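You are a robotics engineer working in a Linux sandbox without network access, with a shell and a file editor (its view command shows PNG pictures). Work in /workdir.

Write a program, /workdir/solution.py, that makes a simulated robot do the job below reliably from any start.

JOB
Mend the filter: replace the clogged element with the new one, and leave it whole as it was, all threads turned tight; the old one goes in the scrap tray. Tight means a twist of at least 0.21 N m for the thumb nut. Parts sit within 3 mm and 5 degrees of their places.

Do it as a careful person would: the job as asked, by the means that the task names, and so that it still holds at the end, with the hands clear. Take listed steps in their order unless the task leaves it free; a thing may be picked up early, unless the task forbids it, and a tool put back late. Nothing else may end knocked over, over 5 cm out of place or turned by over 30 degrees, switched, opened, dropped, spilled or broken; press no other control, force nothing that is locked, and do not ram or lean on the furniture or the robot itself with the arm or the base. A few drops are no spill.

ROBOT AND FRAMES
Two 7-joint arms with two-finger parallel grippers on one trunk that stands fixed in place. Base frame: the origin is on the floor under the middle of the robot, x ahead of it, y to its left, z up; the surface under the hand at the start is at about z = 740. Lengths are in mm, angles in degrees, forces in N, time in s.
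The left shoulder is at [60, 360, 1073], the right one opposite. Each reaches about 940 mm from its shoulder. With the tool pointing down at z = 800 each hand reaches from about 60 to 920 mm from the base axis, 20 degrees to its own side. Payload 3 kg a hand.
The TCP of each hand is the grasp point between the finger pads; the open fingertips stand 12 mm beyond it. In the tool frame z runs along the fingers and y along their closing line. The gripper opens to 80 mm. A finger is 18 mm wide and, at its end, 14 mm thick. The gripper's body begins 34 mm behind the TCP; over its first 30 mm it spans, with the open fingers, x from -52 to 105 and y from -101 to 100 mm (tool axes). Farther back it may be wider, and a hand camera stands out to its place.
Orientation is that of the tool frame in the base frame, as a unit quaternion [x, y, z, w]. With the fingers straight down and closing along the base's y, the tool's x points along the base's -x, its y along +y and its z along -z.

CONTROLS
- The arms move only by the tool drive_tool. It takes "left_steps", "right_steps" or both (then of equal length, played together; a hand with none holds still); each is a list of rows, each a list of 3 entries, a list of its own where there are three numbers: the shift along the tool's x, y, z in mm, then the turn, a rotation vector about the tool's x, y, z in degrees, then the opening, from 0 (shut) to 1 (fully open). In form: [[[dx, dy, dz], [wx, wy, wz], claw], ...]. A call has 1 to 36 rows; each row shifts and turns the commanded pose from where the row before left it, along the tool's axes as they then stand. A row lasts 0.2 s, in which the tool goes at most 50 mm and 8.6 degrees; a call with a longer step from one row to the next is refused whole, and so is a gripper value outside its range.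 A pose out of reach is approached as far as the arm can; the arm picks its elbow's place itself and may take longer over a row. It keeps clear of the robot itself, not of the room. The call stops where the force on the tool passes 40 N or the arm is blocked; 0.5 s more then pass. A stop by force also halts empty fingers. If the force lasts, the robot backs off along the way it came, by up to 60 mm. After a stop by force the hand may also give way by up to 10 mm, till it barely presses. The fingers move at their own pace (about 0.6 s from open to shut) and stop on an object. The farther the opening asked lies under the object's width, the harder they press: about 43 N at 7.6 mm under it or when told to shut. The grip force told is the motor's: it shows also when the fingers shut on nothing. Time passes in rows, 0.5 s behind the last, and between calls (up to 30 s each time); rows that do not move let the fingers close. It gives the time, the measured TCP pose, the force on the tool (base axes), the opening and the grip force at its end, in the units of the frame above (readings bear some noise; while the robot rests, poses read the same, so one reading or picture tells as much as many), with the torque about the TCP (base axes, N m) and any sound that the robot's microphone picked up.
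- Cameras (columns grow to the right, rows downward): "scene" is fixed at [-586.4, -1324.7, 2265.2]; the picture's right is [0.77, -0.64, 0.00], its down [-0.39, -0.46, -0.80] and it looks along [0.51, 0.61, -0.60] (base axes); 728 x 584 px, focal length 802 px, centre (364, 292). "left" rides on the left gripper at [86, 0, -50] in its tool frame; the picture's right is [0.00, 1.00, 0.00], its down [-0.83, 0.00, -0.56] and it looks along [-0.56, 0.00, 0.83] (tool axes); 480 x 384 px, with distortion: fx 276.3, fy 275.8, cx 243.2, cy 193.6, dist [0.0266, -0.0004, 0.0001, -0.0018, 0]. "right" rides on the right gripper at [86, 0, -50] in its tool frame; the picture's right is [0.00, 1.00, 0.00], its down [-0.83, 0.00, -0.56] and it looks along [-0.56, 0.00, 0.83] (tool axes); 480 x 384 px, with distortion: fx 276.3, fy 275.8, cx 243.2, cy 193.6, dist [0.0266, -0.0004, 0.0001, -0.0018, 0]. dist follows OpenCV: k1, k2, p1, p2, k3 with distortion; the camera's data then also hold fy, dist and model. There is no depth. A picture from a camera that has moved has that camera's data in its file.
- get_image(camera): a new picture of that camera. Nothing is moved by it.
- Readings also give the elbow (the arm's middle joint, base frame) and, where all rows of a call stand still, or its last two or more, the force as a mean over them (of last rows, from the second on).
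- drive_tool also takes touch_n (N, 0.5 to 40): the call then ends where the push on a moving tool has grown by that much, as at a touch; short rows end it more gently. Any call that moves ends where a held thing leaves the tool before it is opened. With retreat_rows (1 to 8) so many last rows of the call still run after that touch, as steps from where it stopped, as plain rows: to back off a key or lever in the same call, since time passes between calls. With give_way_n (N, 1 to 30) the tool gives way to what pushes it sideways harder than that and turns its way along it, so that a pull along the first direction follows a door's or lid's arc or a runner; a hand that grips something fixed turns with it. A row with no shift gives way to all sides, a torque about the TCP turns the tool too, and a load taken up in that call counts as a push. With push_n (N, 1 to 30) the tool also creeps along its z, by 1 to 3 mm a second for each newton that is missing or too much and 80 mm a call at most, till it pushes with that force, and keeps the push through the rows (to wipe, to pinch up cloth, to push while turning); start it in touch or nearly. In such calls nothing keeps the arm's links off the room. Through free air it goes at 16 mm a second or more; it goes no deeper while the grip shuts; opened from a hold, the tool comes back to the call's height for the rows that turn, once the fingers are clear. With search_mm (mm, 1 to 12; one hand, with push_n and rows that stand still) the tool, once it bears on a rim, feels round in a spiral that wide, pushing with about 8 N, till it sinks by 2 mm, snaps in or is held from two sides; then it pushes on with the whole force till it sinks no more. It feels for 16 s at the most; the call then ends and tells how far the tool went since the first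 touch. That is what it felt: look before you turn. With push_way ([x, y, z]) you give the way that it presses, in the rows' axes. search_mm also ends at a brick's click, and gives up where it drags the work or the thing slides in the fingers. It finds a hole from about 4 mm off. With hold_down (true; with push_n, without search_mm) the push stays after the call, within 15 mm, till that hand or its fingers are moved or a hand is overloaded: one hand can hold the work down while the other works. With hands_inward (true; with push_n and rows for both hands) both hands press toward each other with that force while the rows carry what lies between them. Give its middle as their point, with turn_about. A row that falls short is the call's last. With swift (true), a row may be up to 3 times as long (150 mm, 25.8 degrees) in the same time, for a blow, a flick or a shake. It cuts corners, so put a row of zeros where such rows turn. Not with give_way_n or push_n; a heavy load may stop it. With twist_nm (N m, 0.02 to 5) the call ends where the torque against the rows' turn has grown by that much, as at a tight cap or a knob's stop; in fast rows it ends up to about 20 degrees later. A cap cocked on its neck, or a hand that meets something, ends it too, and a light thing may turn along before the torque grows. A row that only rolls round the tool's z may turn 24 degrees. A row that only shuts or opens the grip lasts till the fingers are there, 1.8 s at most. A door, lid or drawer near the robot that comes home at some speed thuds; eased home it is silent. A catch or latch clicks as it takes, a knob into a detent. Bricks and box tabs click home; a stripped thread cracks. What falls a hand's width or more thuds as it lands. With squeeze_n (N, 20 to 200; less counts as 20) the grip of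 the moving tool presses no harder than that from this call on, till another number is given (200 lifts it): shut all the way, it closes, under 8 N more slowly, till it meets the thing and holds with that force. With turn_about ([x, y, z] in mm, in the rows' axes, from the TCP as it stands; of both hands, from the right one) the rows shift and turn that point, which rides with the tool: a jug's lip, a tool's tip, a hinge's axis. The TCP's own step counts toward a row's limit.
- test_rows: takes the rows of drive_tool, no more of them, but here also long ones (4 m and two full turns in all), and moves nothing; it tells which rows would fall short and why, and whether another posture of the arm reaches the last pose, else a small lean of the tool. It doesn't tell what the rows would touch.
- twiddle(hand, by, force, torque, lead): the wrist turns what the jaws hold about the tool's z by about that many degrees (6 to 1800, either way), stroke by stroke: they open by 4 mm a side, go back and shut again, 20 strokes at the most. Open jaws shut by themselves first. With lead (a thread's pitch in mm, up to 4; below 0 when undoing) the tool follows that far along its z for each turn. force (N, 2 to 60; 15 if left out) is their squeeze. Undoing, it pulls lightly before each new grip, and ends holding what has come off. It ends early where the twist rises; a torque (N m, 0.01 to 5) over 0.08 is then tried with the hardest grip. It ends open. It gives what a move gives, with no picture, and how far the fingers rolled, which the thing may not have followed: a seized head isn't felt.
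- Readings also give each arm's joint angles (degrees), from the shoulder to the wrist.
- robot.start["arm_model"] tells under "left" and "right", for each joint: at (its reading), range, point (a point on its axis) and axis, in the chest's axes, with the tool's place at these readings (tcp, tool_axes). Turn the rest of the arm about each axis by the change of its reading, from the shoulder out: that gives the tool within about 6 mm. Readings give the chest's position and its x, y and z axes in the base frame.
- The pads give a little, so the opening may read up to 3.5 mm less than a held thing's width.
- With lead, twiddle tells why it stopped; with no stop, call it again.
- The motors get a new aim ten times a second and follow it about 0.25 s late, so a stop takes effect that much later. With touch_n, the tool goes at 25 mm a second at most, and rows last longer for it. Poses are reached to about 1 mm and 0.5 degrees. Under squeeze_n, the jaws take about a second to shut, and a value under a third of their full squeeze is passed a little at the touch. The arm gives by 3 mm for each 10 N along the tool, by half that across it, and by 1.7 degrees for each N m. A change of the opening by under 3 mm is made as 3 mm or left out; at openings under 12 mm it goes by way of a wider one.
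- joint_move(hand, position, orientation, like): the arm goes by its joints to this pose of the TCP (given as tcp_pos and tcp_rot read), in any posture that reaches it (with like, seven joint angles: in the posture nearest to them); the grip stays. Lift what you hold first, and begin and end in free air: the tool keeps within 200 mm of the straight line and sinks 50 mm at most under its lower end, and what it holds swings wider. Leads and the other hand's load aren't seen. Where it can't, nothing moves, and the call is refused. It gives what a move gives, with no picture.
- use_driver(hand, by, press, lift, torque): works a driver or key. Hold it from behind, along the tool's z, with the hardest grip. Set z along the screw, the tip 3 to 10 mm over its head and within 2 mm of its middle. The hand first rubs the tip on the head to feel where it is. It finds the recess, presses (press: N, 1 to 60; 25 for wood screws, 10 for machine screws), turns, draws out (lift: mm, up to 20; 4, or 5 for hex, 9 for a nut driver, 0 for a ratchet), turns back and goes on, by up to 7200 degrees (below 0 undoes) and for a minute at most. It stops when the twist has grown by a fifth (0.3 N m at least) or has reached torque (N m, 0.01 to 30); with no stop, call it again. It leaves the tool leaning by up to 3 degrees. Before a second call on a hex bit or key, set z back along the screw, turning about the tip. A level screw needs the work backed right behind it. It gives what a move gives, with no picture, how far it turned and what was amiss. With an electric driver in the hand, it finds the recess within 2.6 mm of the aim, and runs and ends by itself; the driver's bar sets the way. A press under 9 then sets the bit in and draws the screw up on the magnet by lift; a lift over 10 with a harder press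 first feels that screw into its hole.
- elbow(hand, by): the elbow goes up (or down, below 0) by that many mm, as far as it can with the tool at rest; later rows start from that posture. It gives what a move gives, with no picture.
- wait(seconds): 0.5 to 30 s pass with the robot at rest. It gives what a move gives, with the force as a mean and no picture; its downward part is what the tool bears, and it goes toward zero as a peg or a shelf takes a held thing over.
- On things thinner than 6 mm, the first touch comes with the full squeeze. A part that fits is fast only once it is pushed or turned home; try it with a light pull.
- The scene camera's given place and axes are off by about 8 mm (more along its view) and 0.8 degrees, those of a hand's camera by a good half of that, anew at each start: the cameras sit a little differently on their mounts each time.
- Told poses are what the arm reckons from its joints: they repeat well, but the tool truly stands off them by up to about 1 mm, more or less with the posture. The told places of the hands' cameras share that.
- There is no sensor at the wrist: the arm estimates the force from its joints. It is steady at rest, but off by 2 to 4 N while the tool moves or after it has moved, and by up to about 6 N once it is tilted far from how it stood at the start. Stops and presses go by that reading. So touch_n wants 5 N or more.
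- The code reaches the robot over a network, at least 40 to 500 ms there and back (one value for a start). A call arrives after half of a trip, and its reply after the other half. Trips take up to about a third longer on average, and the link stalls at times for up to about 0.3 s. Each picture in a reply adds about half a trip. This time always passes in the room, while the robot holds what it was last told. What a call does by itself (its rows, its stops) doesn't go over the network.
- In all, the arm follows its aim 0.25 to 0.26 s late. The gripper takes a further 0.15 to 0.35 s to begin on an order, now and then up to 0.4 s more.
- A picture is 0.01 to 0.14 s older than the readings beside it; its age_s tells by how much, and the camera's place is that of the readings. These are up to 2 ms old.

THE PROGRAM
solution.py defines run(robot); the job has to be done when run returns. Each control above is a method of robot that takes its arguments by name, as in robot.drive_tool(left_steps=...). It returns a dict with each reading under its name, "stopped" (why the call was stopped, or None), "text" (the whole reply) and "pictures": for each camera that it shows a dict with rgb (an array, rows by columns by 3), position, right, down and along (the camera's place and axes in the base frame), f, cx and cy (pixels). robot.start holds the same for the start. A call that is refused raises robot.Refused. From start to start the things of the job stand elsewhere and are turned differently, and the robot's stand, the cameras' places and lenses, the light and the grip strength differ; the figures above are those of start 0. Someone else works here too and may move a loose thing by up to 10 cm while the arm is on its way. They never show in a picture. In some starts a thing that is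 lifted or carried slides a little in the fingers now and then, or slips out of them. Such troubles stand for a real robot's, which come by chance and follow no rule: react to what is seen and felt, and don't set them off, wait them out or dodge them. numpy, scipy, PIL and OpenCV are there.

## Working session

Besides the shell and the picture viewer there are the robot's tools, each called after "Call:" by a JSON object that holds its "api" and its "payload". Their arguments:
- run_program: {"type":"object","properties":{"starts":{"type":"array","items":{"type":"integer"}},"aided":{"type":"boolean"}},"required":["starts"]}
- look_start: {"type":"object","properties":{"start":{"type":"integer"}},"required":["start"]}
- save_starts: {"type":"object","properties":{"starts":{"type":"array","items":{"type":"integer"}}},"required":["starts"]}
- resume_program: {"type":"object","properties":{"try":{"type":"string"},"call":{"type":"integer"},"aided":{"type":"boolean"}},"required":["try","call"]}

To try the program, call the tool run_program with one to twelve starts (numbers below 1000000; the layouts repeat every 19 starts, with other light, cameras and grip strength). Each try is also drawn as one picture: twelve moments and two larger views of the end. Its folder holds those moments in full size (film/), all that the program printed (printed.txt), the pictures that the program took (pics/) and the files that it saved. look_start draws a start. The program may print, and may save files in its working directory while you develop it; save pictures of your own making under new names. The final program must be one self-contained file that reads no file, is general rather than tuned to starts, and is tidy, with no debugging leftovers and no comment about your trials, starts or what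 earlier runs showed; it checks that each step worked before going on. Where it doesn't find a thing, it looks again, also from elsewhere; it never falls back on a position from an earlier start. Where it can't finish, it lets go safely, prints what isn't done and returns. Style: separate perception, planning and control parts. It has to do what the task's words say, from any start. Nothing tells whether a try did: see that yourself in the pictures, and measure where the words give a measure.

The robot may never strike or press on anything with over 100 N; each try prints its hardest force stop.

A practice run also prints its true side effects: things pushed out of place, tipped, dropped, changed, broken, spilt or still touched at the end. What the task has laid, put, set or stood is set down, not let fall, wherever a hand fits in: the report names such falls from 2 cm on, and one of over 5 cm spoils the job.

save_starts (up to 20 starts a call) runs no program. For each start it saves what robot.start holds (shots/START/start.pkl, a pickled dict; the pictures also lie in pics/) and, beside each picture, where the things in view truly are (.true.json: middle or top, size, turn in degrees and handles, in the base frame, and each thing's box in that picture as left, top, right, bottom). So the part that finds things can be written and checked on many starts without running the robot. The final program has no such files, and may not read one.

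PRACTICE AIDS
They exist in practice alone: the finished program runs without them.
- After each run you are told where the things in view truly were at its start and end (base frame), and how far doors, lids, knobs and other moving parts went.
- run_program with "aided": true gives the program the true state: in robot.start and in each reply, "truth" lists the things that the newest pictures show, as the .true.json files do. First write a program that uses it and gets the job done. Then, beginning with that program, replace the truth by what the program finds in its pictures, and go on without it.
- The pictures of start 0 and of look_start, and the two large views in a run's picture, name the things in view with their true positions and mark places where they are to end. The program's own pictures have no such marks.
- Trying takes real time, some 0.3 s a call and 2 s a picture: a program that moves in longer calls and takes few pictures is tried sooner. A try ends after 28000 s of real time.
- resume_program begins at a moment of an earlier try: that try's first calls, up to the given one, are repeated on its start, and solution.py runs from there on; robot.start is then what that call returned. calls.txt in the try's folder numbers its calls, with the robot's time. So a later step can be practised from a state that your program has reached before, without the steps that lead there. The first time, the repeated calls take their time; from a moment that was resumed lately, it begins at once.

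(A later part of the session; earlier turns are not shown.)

View /workdir/pics/scenes0.png

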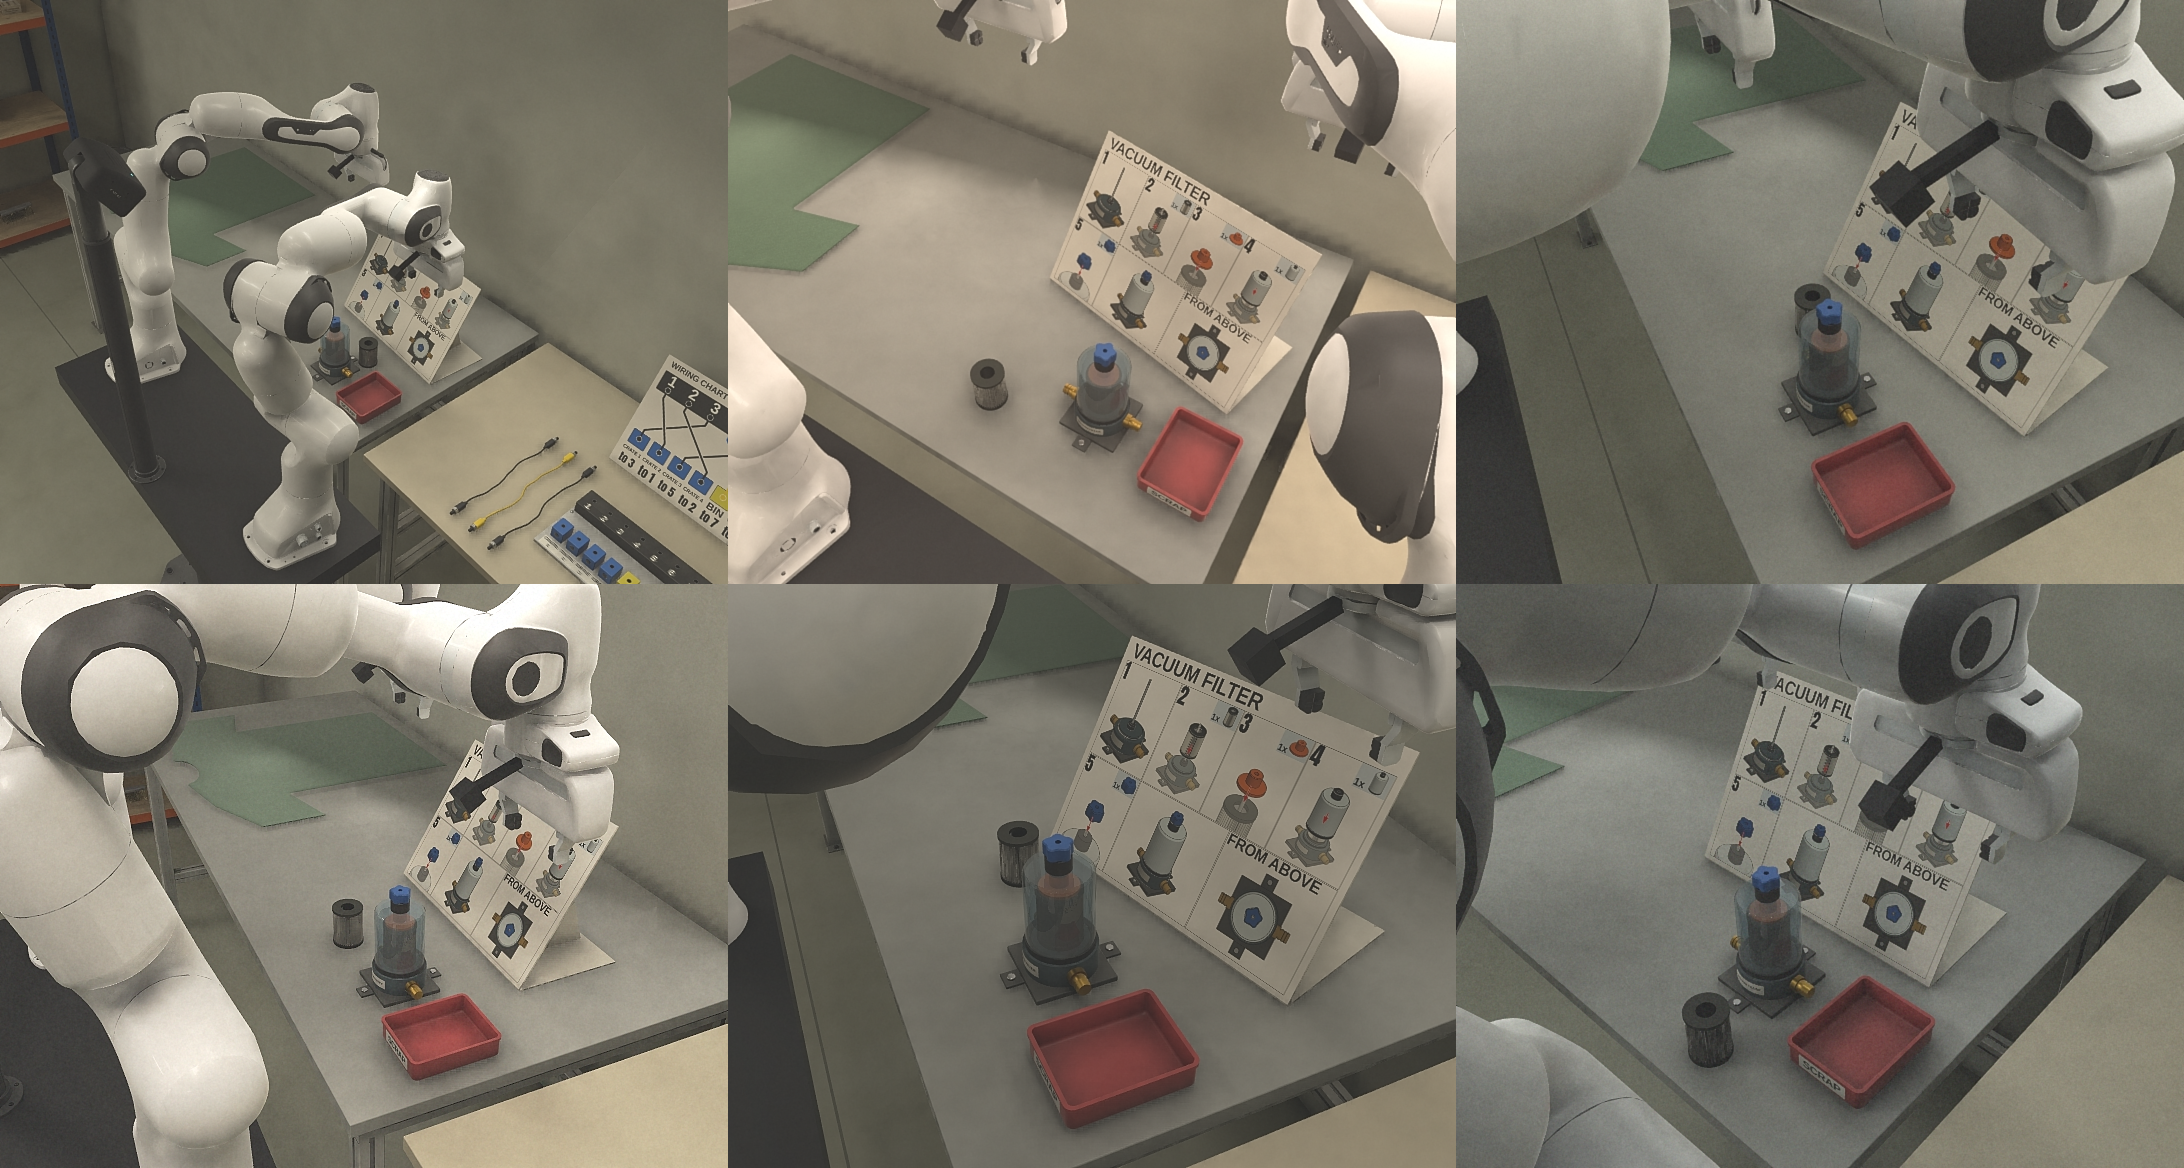

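View /workdir/pics/scenes6.png

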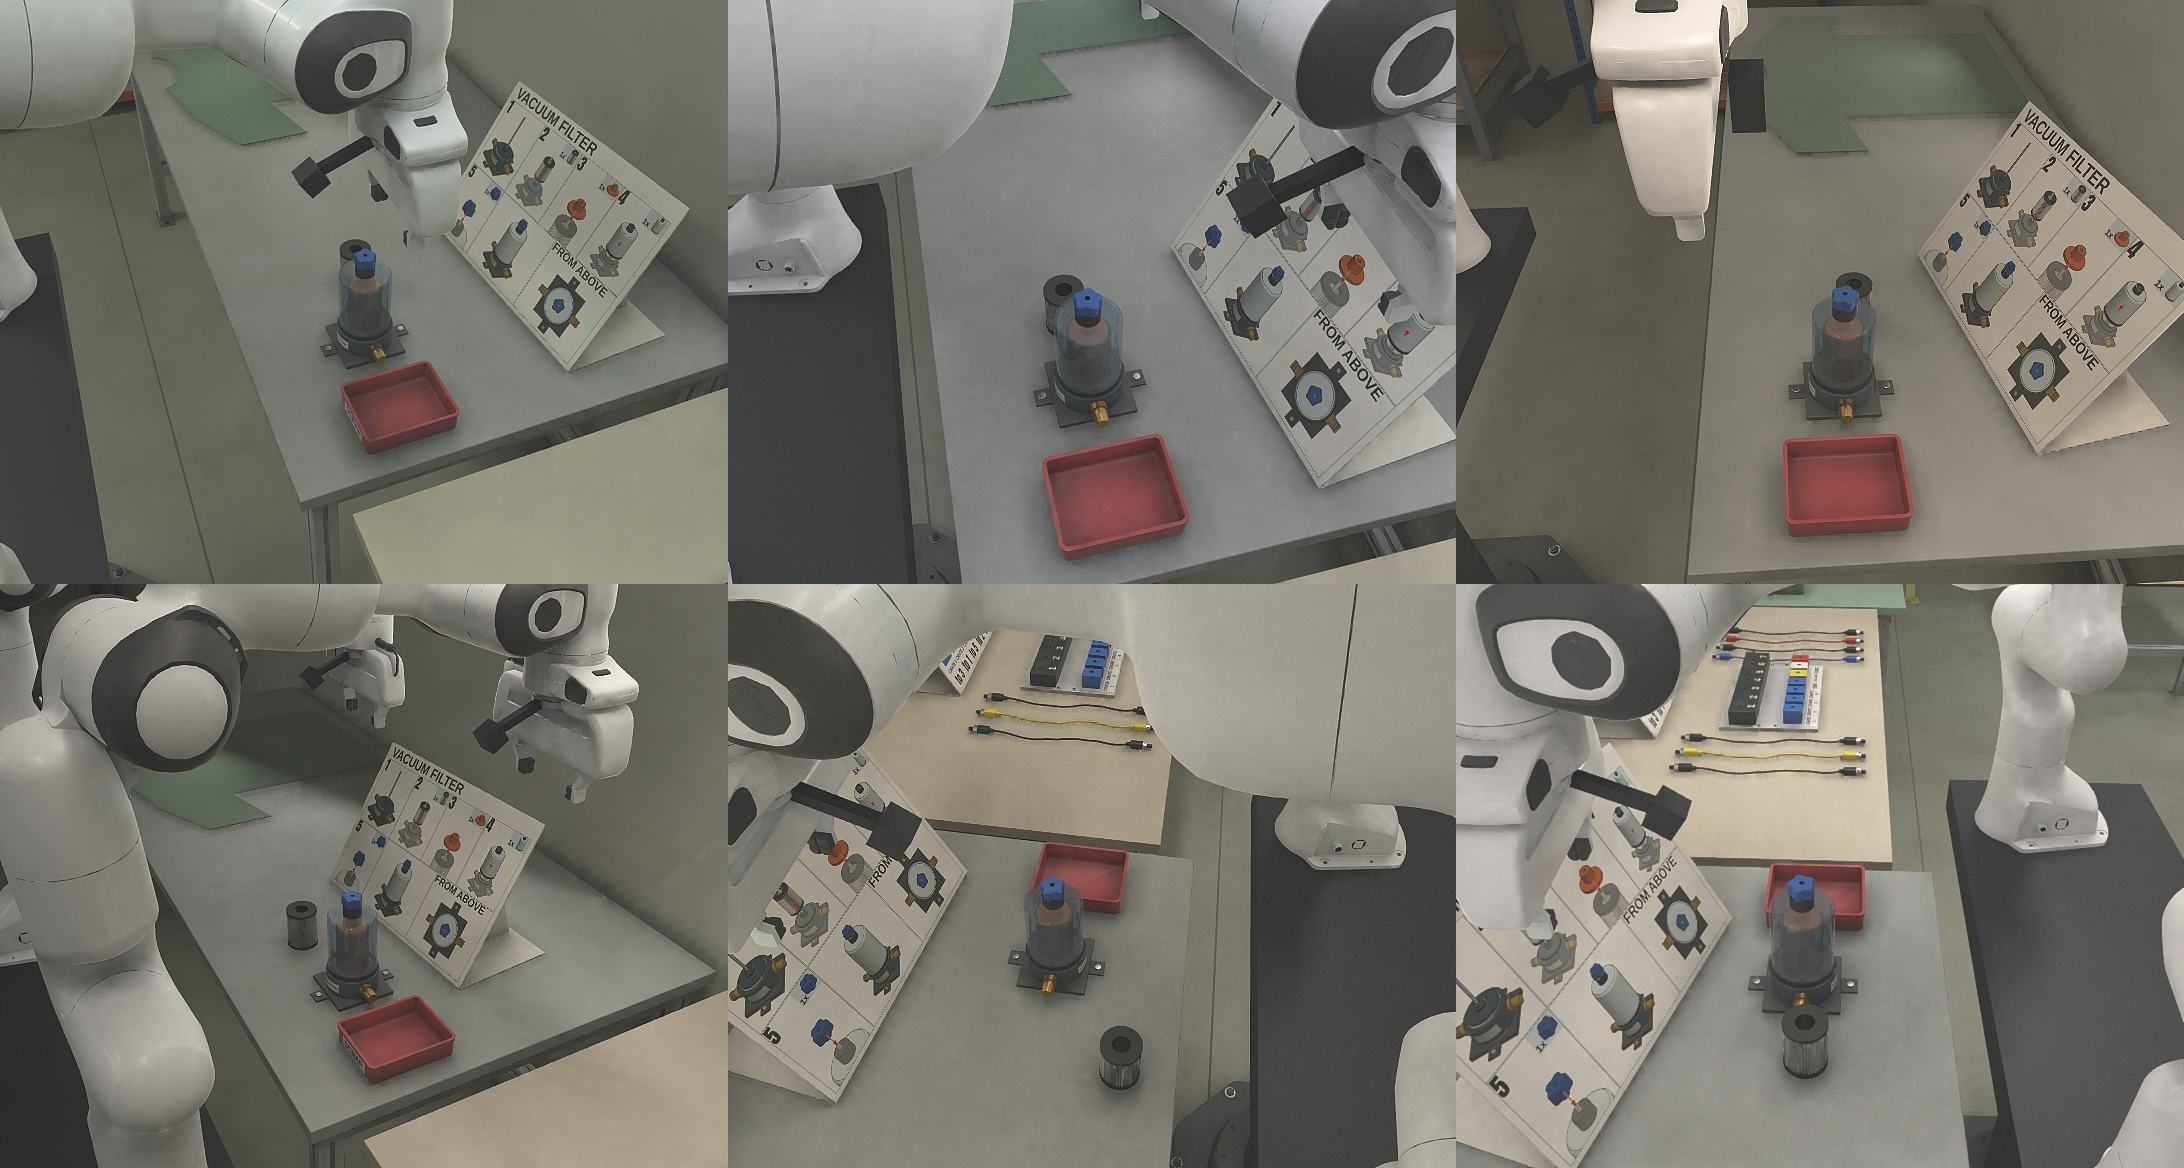

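View /workdir/pics/scenes12.png

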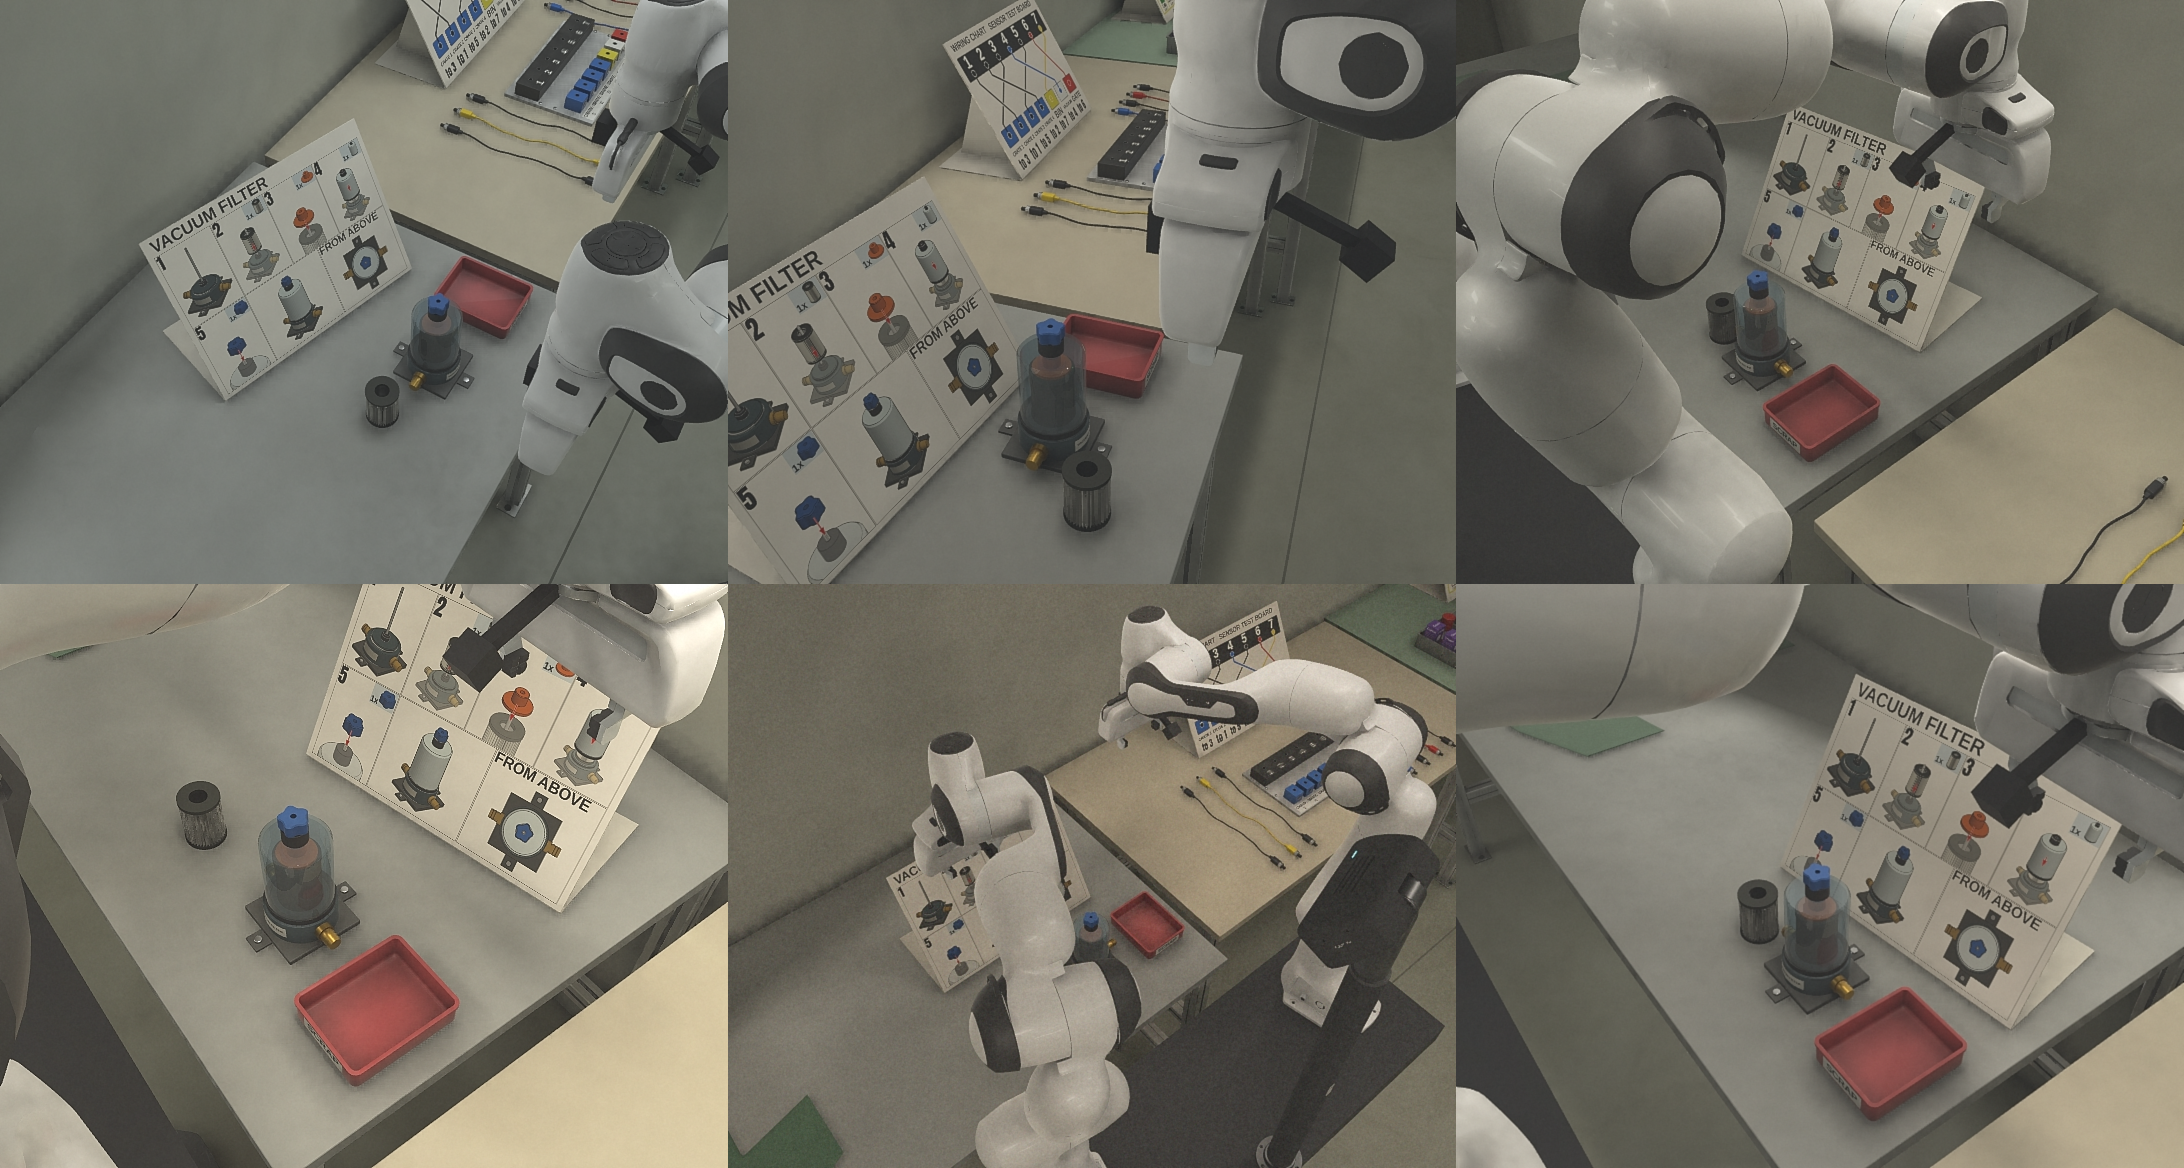

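```bash
cd /workdir; python3 -c "
import pickle
from PIL import Image
im=Image.fromarray(pickle.load(open('shots/4/start.pkl','rb'))['pictures']['scene']['rgb'])
im.crop((250,40,700,440)).resize((1800,1600),Image.LANCZOS).point(lambda v:min(255,int(v*1.5))).save('pics/z4.png')
"
```

```text
(no output)
```

View /workdir/pics/z4.png

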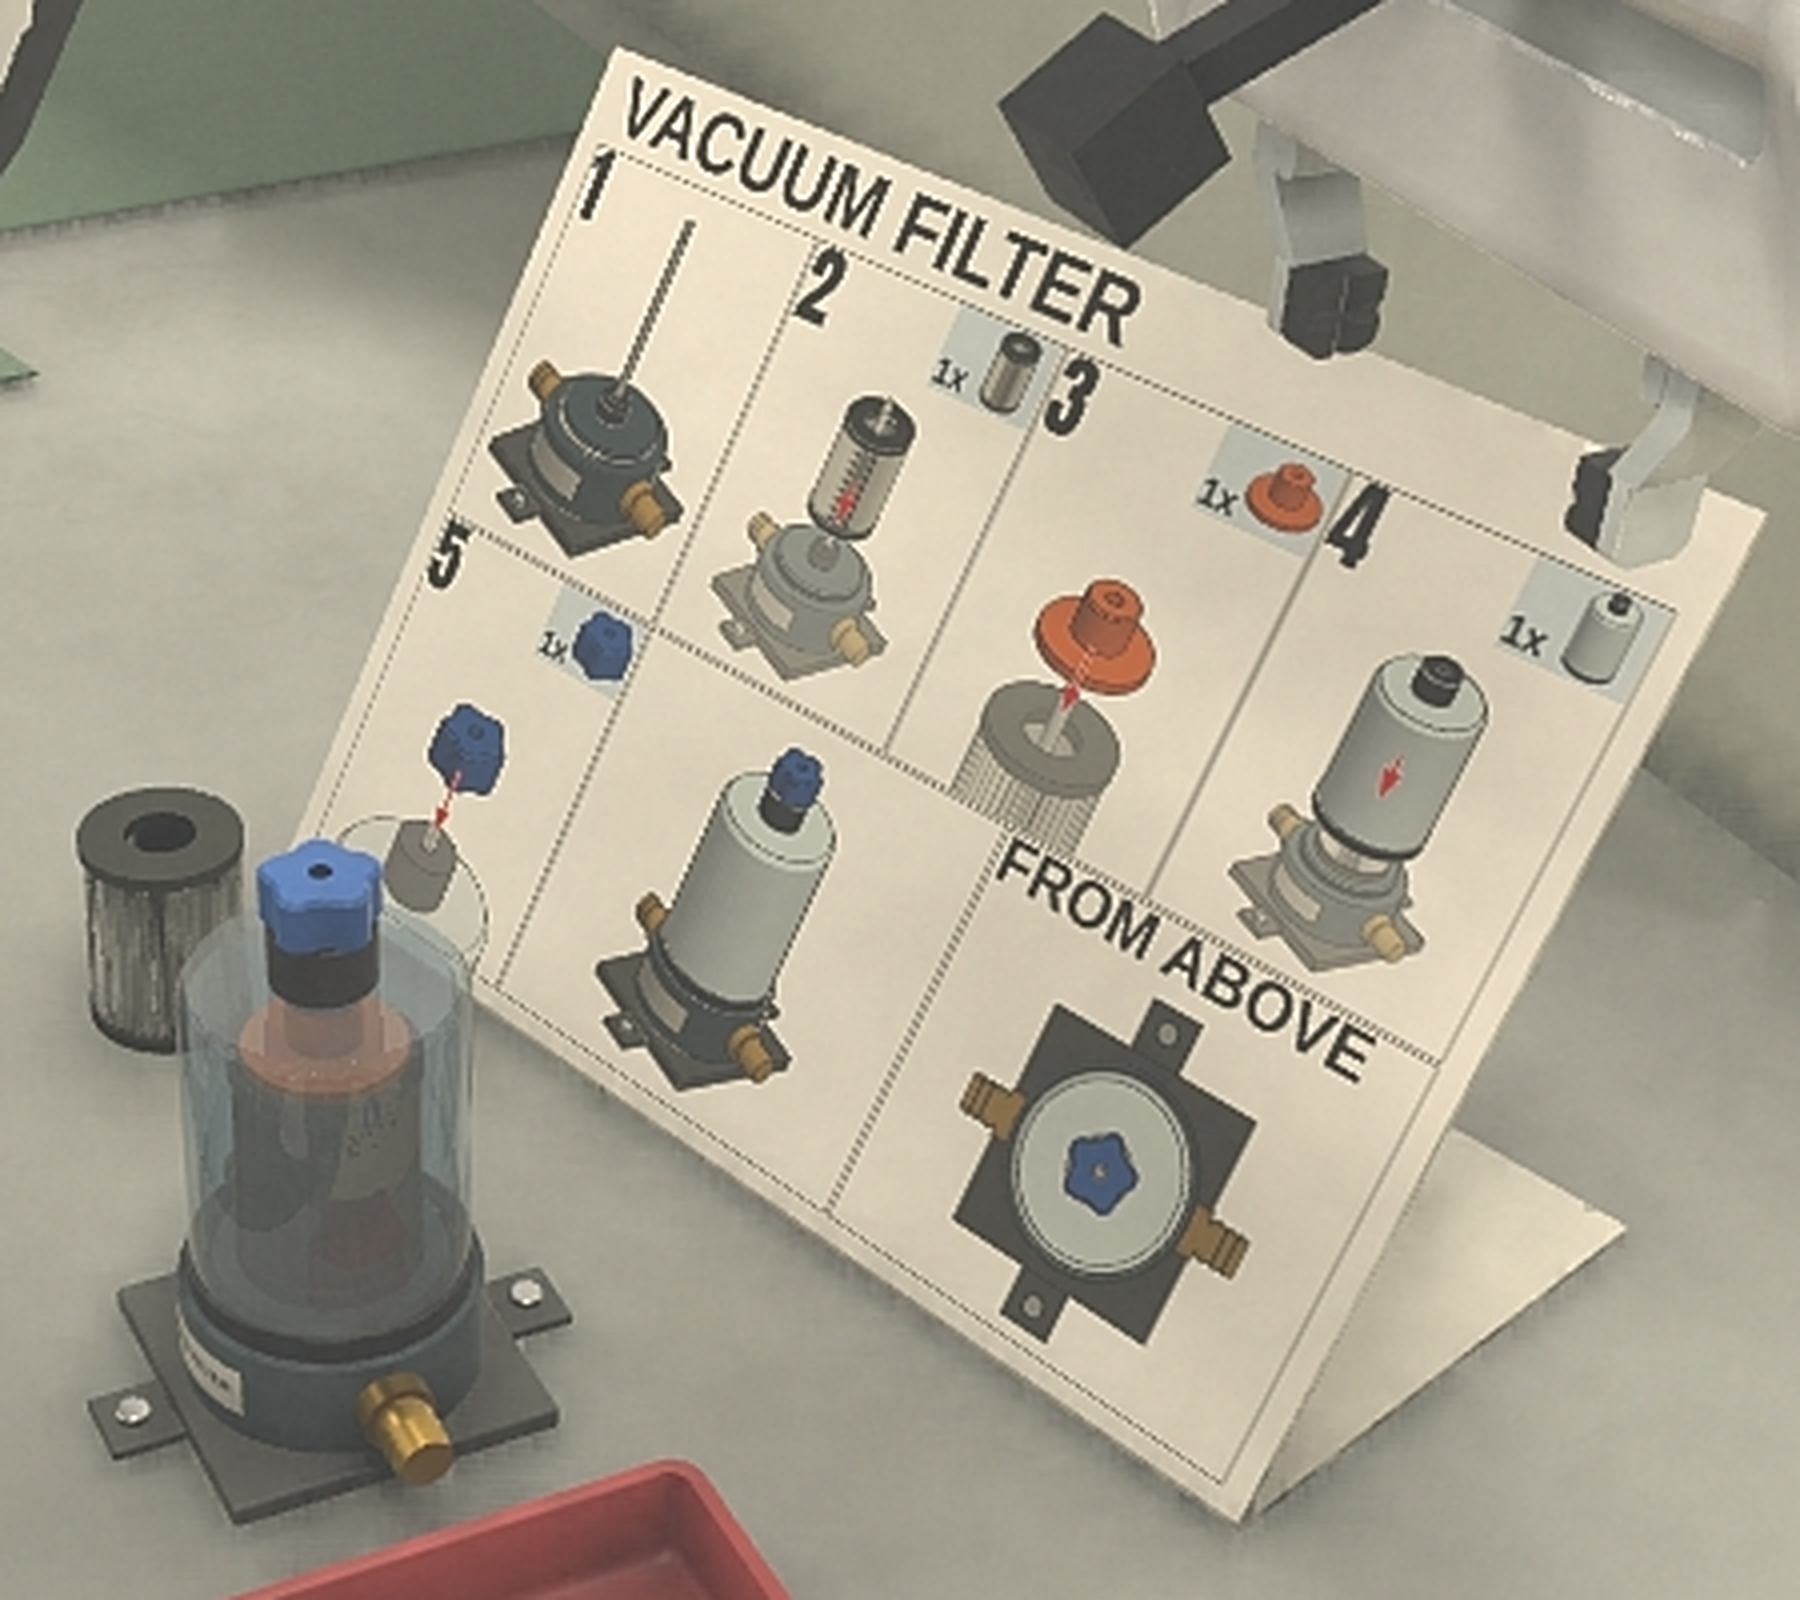

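```bash
mkdir -p /workdir/dev; cd /workdir; cat > dev/xlib.py <<'E'
import numpy as np, pickle, json
from scipy.spatial.transform import Rotation as Rot
np.set_printoptions(precision=2, suppress=True, linewidth=160)
DOWN = np.diag([-1.0, 1.0, -1.0])
def Rz(a): return Rot.from_euler('z', a, degrees=True).as_matrix()
def Ry(a): return Rot.from_euler('y', a, degrees=True).as_matrix()
def ori(yaw=0, tilt=0): return Rz(yaw) @ DOWN @ Ry(tilt)
class X:
    def __init__(s, robot, side='left'):
        s.r = robot; s.side = side; s.last = robot.start; s.claw = 1.0 if robot.start[side+'_opening']>78 else 0.0; s.n = 0; s.shots=[]
    def pose(s):
        return np.array(s.last[s.side+'_tcp_pos']), Rot.from_quat(s.last[s.side+'_tcp_rot']).as_matrix()
    def show(s, tag):
        l = s.last; k = s.side
        print(tag, '| t', l['time'], 'p', l[k+'_tcp_pos'], 'F', l[k+'_force'], 'T', l[k+'_wrist_torque'], 'o', l[k+'_opening'], 'g', l[k+'_grasp_force'], 'stop', l['stopped'])
    def extra(s):
        print('   ', [x for x in s.last['text'].split('\n') if not x.startswith(('left_','right_','chest','time'))])
    def rows(s, p, R, step=40, turn=8, claw=None):
        p0, R0 = s.pose(); p = np.array(p, float)
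        w = Rot.from_matrix(R0.T @ R).as_rotvec()
        n = max(1, int(np.ceil(max(np.linalg.norm(p-p0)/step, np.degrees(np.linalg.norm(w))/turn))))
        out = []
        for i in range(n):
            Ri = R0 @ Rot.from_rotvec(w*i/n).as_matrix()
            out.append([(Ri.T @ (p-p0)/n).tolist(), (np.degrees(w)/n).tolist(), s.claw if claw is None else claw])
        return out
    def drive(s, rows, tag='drive', **kw):
        for i in range(0, len(rows), 36):
            s.last = s.r.drive_tool(**{s.side+'_steps': rows[i:i+36]}, **kw)
            if s.last['stopped']: break
        s.show(tag)
    def move(s, p, R=None, step=40, turn=8, tag='move', **kw):
        if R is None: R = s.pose()[1]
        s.drive(s.rows(p, R, step, turn), tag+' ->'+str(np.array(p,float)), **kw)
    def grip(s, claw, **kw):
        s.claw = claw
        s.drive([[[0,0,0],[0,0,0],claw]]*2, 'grip %.2f'%claw, **kw)
    def pic(s, cam=None, tag=''):
        cam = cam or s.side
        s.last = s.r.get_image(camera=cam)
        d = dict(s.last); d['tag']=tag; d['cam']=cam
        s.shots.append(d); pickle.dump(s.shots, open('shots.pkl','wb'))
        return s.last
    def truth(s, name=None):
        t = s.last.get('truth')
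        return t
E
cat > dev/x1.py <<'E'
def run(robot):
    x = X(robot)
    print(robot.start['truth'])
    F = np.array([460.,100.,0])
    up = lambda z, dx=0, dy=0: F+np.array([dx,dy,z])
    x.move(up(1100,-30), ori()); x.extra(); print(x.last.keys(), x.last['pictures'].keys())
    x.pic(); print(x.last.keys()); x.extra()
    x.move(up(1000), ori()); x.pic()
    x.move(up(950), ori()); x.pic()
    x.move(up(950), ori(90)); x.pic()
    x.move(up(950), ori(-90)); x.pic()
    x.move(up(950), ori(0))
    x.move(up(923), ori(0), step=10); x.pic()
    x.last = robot.twiddle(hand='left', by=-1800, force=30, lead=-1.0); x.show('tw'); x.extra(); x.pic(); x.pic('scene')
    print(x.truth())
E
cat dev/xlib.py dev/x1.py > solution.py
```

```text
(no output)
```

Call:
{"api": "run_program", "payload": {"starts": [4], "aided": true}}

```text
start 4: the program crashed; ended at 2 s after 2 calls; force stops 0; side effects: none; picture: runs/003_start4/film.png
truly, at the start (base frame, mm): new element middle [475.0, 284.0, 785.0], turned -59.0 degrees; element retainer middle [460.0, 100.0, 877.0], turned -90.0 degrees; filter cover middle [460.0, 100.0, 850.0], turned -90.0 degrees; thumb nut middle [460.0, 100.0, 918.0], turned -90.0 degrees; clogged element middle [460.0, 100.0, 832.0], turned -90.0 degrees; scrap tray top [450.0, -60.0, 754.0], turned -90.0 degrees; leaflet middle [692.0, 167.0, 883.0], turned -73.0 degrees; scrap tray middle [450.0, -60.0, 767.0], turned -90.0 degrees
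truly, at the end (base frame, mm): new element middle [475.0, 284.0, 785.0], turned -59.0 degrees; element retainer middle [460.0, 100.0, 877.0], turned -90.0 degrees; filter cover middle [460.0, 100.0, 850.0], turned -90.0 degrees; thumb nut middle [460.0, 100.0, 918.0], turned -90.0 degrees; clogged element middle [460.0, 100.0, 832.0], turned -90.0 degrees; scrap tray top [450.0, -60.0, 754.0], turned -90.0 degrees; leaflet middle [692.0, 167.0, 883.0], turned -73.0 degrees; scrap tray middle [450.0, -60.0, 767.0], turned -90.0 degrees
0, 820.0]}, {'name': 'element retainer', 'centre': [460.0, 100.0, 877.0], 'size': [46.0, 46.0, 21.0], 'yaw': -90.0, 'tilt': 0, 'foot_top_z': [867.0, 888.0]}, {'name': 'filter cover', 'centre': [460.0, 100.0, 850.0], 'size': [81.0, 81.0, 121.0], 'yaw': -90.0, 'tilt': 0, 'foot_top_z': [790.0, 910.0]}, {'name': 'thumb nut', 'centre': [460.0, 100.0, 918.0], 'size': [32.0, 32.0, 16.0], 'yaw': -90.0, 'tilt': 0, 'foot_top_z': [910.0, 926.0]}, {'name': 'clogged element', 'centre': [460.0, 100.0, 832.0], 'size': [54.0, 54.0, 70.0], 'yaw': -90.0, 'tilt': 0, 'foot_top_z': [797.0, 867.0]}, {'name': 'scrap tray', 'top': [450.0, -60.0, 754.0], 'size': [100.0, 130.0], 'yaw': -90.0}, {'name': 'leaflet', 'centre': [692.0, 167.0, 883.0], 'size': [420.0, 193.0, 265.0], 'yaw': -73.0, 'tilt': 0, 'foot_top_z': [750.0, 1015.0]}, {'name': 'scrap tray', 'centre': [450.0, -60.0, 767.0], 'size': [110.0, 140.0, 35.0], 'yaw': -90.0, 'tilt': 0, 'foot_top_z': [750.0, 785.0]}]
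move ->[ 430.  100. 1100.] | t 2.2 p [430.4, 99.9, 1100.2] F [-0.2, 1.5, -0.1] T [-0.25, -0.06, -0.03] o 80.1 g 0.1 stop None
    ["left joints allow a turn about the tool's z of: [250.0, -130.0]"]
dict_keys(['stopped', 'text', 'time', 'left_tcp_pos', 'left_tcp_rot', 'left_force', 'left_wrist_torque', 'left_opening', 'left_grasp_force', 'left_joint angles', 'left_elbow', 'right_tcp_pos', 'right_tcp_rot', 'right_force', 'right_wrist_torque', 'right_opening', 'right_grasp_force', 'right_joint angles', 'right_elbow', "left joints allow a turn about the tool's z of", 'chest position', 'chest axes', 'truth', 'pictures']) dict_keys([])
dict_keys(['stopped', 'text', 'taken', 'truth', 'pictures'])
    ['taken']
Traceback (most recent call last):
  File "solution.py", line 54, in run
    x.move(up(1000), ori()); x.pic()
    ~~~~~~^^^^^^^^^^^^^^^^^
  File "solution.py", line 34, in move
    s.drive(s.rows(p, R, step, turn), tag+' ->'+str(np.array(p,float)), **kw)
            ~~~~~~^^^^^^^^^^^^^^^^^^
  File "solution.py", line 19, in rows
    p0, R0 = s.pose(); p = np.array(p, float)
             ~~~~~~^^
  File "solution.py", line 12, in pose
    return np.array(s.last[s.side+'_tcp_pos']), Rot.from_quat(s.last[s.side+'_tcp_rot']).as_matrix()
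                    ~~~~~~^^^^^^^^^^^^^^^^^^^
KeyError: 'left_tcp_pos'
```

```bash
cd /workdir; python3 - <<'E'
s=open('dev/xlib.py').read()
s=s.replace("""        s.last = s.r.get_image(camera=cam)
        d = dict(s.last); d['tag']""","""        g = s.r.get_image(camera=cam); s.tr = g.get('truth')
        d = dict(s.last); d.update(g); d['tag']""")
s=s.replace("""        return s.last
    def truth(s, name=None):
        t = s.last.get('truth')
        return t""","""        return d
    def truth(s):
        for t in s.tr or []:
            if 'centre' in t and t['name'] not in ('leaflet','scrap tray'): print('      ', t['name'], t['centre'], 'yaw', t['yaw'], 'tilt', t['tilt'], t['foot_top_z'])""")
open('dev/xlib.py','w').write(s)
s=open('dev/x1.py').read()
s=s.replace("    print(robot.start['truth'])\n","").replace("; print(x.last.keys(), x.last['pictures'].keys())","").replace("; print(x.last.keys()); x.extra()","").replace("print(x.truth())","x.truth()")
open('dev/x1.py','w').write(s)
E
cat dev/xlib.py dev/x1.py > solution.py; ls runs/003_start4
```

```text
calls.txt
film
film.png
pics
printed.txt
shots.pkl
solution.py
```

Call:
{"api": "run_program", "payload": {"starts": [4], "aided": true}}

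```text
start 4: the program ran to its end; ended at 85 s after 16 calls; force stops 0; side effects: none; picture: runs/004_start4/film.png
truly, at the start (base frame, mm): new element middle [475.0, 284.0, 785.0], turned -59.0 degrees; element retainer middle [460.0, 100.0, 877.0], turned -90.0 degrees; filter cover middle [460.0, 100.0, 850.0], turned -90.0 degrees; thumb nut middle [460.0, 100.0, 918.0], turned -90.0 degrees; clogged element middle [460.0, 100.0, 832.0], turned -90.0 degrees; scrap tray top [450.0, -60.0, 754.0], turned -90.0 degrees; leaflet middle [692.0, 167.0, 883.0], turned -73.0 degrees; scrap tray middle [450.0, -60.0, 767.0], turned -90.0 degrees
truly, at the end (base frame, mm): new element middle [475.0, 284.0, 785.0], turned -59.0 degrees; element retainer middle [460.0, 100.0, 877.0], turned -90.0 degrees; filter cover middle [460.0, 100.0, 850.0], turned -90.0 degrees; thumb nut middle [460.0, 100.0, 921.0], turned 20.0 degrees; clogged element middle [460.0, 100.0, 832.0], turned -90.0 degrees; scrap tray top [450.0, -60.0, 754.0], turned -90.0 degrees; scrap tray middle [450.0, -60.0, 767.0], turned -90.0 degrees; leaflet middle [692.0, 167.0, 883.0], turned -73.0 degrees
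move ->[ 430.  100. 1100.] | t 2.2 p [430.1, 100.1, 1099.9] F [-0.2, 1.4, -0.3] T [-0.21, -0.1, -0.03] o 80.1 g 0.1 stop None
    ["left joints allow a turn about the tool's z of: [250.0, -130.0]"]
move ->[ 460.  100. 1000.] | t 3.5 p [460.0, 99.6, 1000.2] F [-1.8, 0.2, -0.1] T [-0.1, -0.25, -0.11] o 80.1 g 0.1 stop None
move ->[460. 100. 950.] | t 4.5 p [460.6, 99.9, 949.4] F [-1.8, 0.9, -0.1] T [-0.16, -0.23, -0.05] o 80.1 g 0.0 stop None
move ->[460. 100. 950.] | t 9.3 p [460.4, 99.8, 950.8] F [-0.4, 0.8, -0.9] T [-0.2, -0.05, 0.01] o 80.1 g 0.1 stop None
move ->[460. 100. 950.] | t 11.7 p [460.4, 100.5, 951.3] F [-1.7, 0.4, -1.5] T [-0.14, -0.17, -0.08] o 80.1 g 0.1 stop None
move ->[460. 100. 950.] | t 15.9 p [460.6, 100.7, 949.8] F [-1.6, 0.5, -1.2] T [-0.1, -0.21, -0.08] o 80.1 g 0.0 stop None
move ->[460. 100. 923.] | t 17.1 p [459.3, 100.3, 922.4] F [-1.5, -0.1, -0.3] T [-0.03, -0.1, -0.05] o 80.1 g 0.1 stop None
tw | t 85.0 p [460.0, 100.5, 926.0] F [-1.3, 0.6, -1.2] T [-0.08, -0.18, 0.06] o 48.0 g 0.0 stop None
    ['fingers rolled: -830.0', 'strokes: 6']
       new element [475.0, 284.0, 785.0] yaw -59.0 tilt 0 [750.0, 820.0]
       element retainer [460.0, 100.0, 877.0] yaw -90.0 tilt 0 [867.0, 888.0]
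       filter cover [460.0, 100.0, 850.0] yaw -90.0 tilt 0 [790.0, 910.0]
       thumb nut [460.0, 100.0, 921.0] yaw 20.0 tilt 0 [913.0, 929.0]
       clogged element [460.0, 100.0, 832.0] yaw -90.0 tilt 0 [797.0, 867.0]
```

```bash
cd /workdir; cat > mont.py <<'E'
import sys,glob
from PIL import Image, ImageDraw
# usage: mont.py out cols scale files...
out,cols,sc=sys.argv[1],int(sys.argv[2]),float(sys.argv[3]); fs=sys.argv[4:]
w,h=int(480*sc),int(384*sc)
W=Image.new('RGB',(w*cols,h*((len(fs)+cols-1)//cols)))
for i,f in enumerate(fs):
    im=Image.open(f).convert('RGB').resize((w,h),Image.LANCZOS); ImageDraw.Draw(im).text((3,3),f.split('/')[-1],fill=(255,255,0))
    W.paste(im,((i%cols)*w,(i//cols)*h))
W.save(out)
E
ls runs/004_start4/pics; cat runs/004_start4/calls.txt; python3 mont.py pics/m.png 3 1.2 $(ls runs/004_start4/pics/*left.png | tail -7 | grep -v 000_ | sed 5d)
```

```text
000_left.json
000_left.png
000_right.json
000_right.png
000_scene.json
000_scene.png
002_left.json
002_left.png
004_left.json
004_left.png
006_left.json
006_left.png
009_left.json
009_left.png
011_left.json
011_left.png
015_left.json
015_left.png
018_left.json
018_left.png
019_scene.json
019_scene.png
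1 2.2 s drive_tool
2 2.2 s get_image
3 3.5 s drive_tool
4 3.5 s get_image
5 4.5 s drive_tool
6 4.6 s get_image
7 9.3 s drive_tool
8 9.3 s get_image
9 11.7 s drive_tool
10 11.7 s get_image
11 15.9 s drive_tool
12 17.1 s drive_tool
13 17.2 s get_image
14 85.0 s twiddle
15 85.1 s get_image
16 85.2 s get_image
```

View /workdir/pics/m.png

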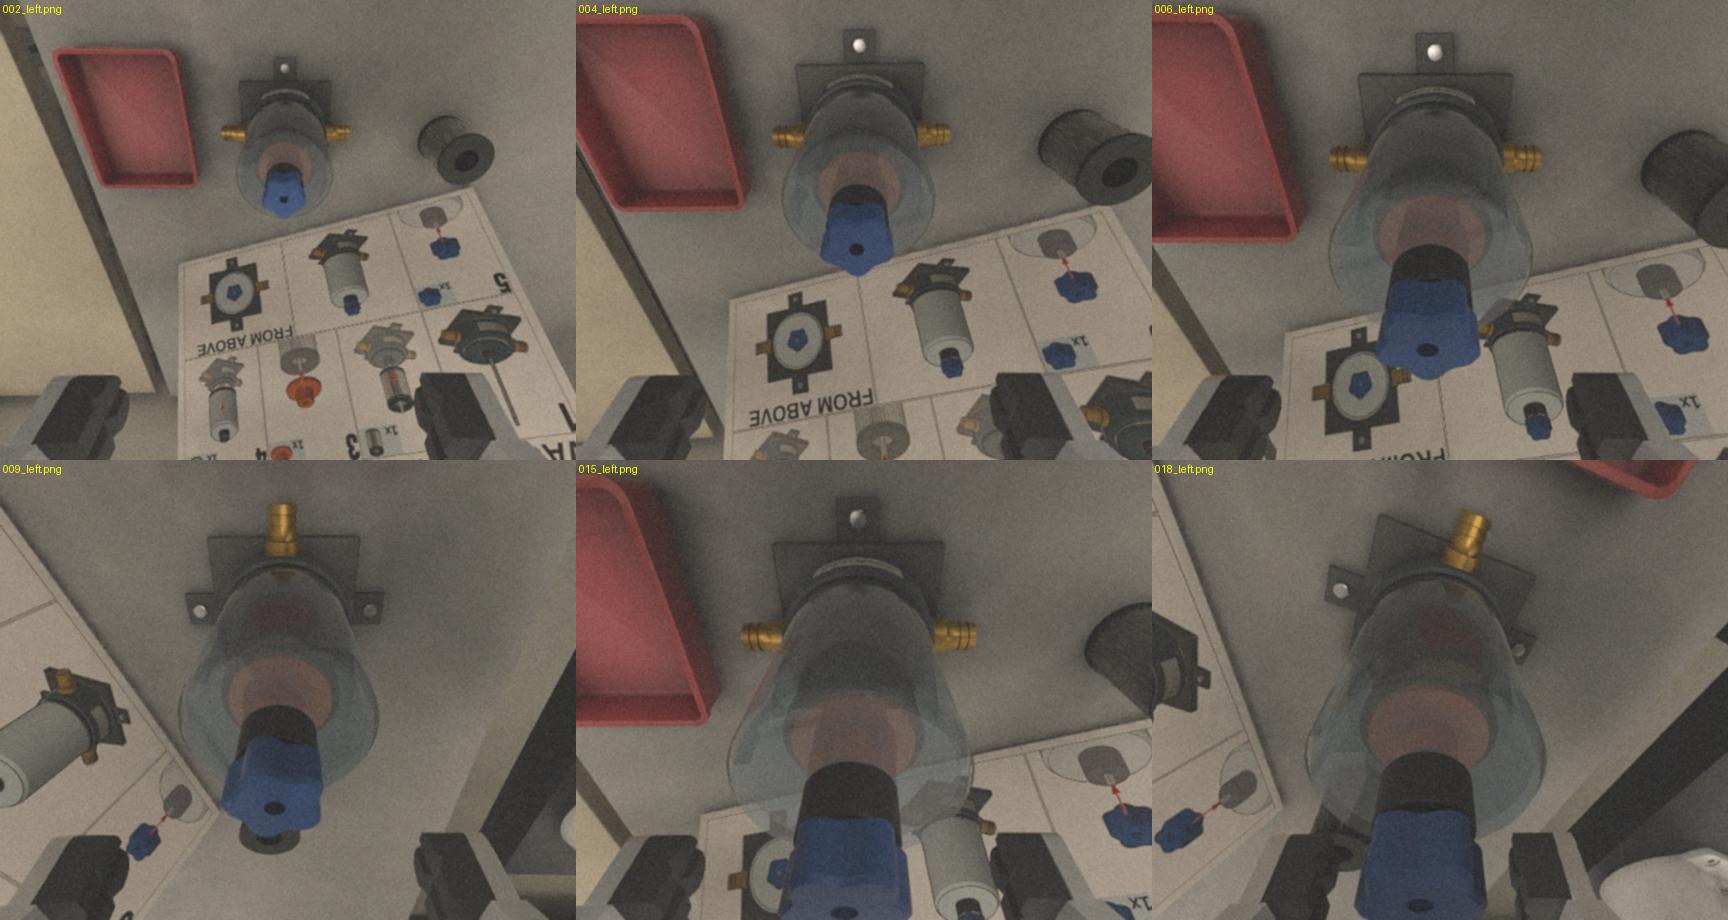

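```bash
cd /workdir; cat > dev/x2.py <<'E'
def run(robot):
    x = X(robot)
    x.last = robot.wait(seconds=0.5)
    F = np.array([460.,100.,0])
    up = lambda z, dx=0, dy=0: F+np.array([dx,dy,z])
    for i in range(4):
        x.last = robot.twiddle(hand='left', by=-1800, force=30, lead=-1.25); x.show('tw'); x.extra(); x.pic(); x.truth()
        if x.last['left_opening']<36: break
    x.claw=0
    x.move(up(960), step=10); x.pic(); x.truth()
    x.move(up(990), ori()); x.pic(); x.pic('scene'); x.truth()
E
sed -i "s/s.claw = 1.0 if robot.start\[side+'_opening'\]>78 else 0.0/s.claw = 1.0/" dev/xlib.py
cat dev/xlib.py dev/x2.py > solution.py
```

```text
(no output)
```

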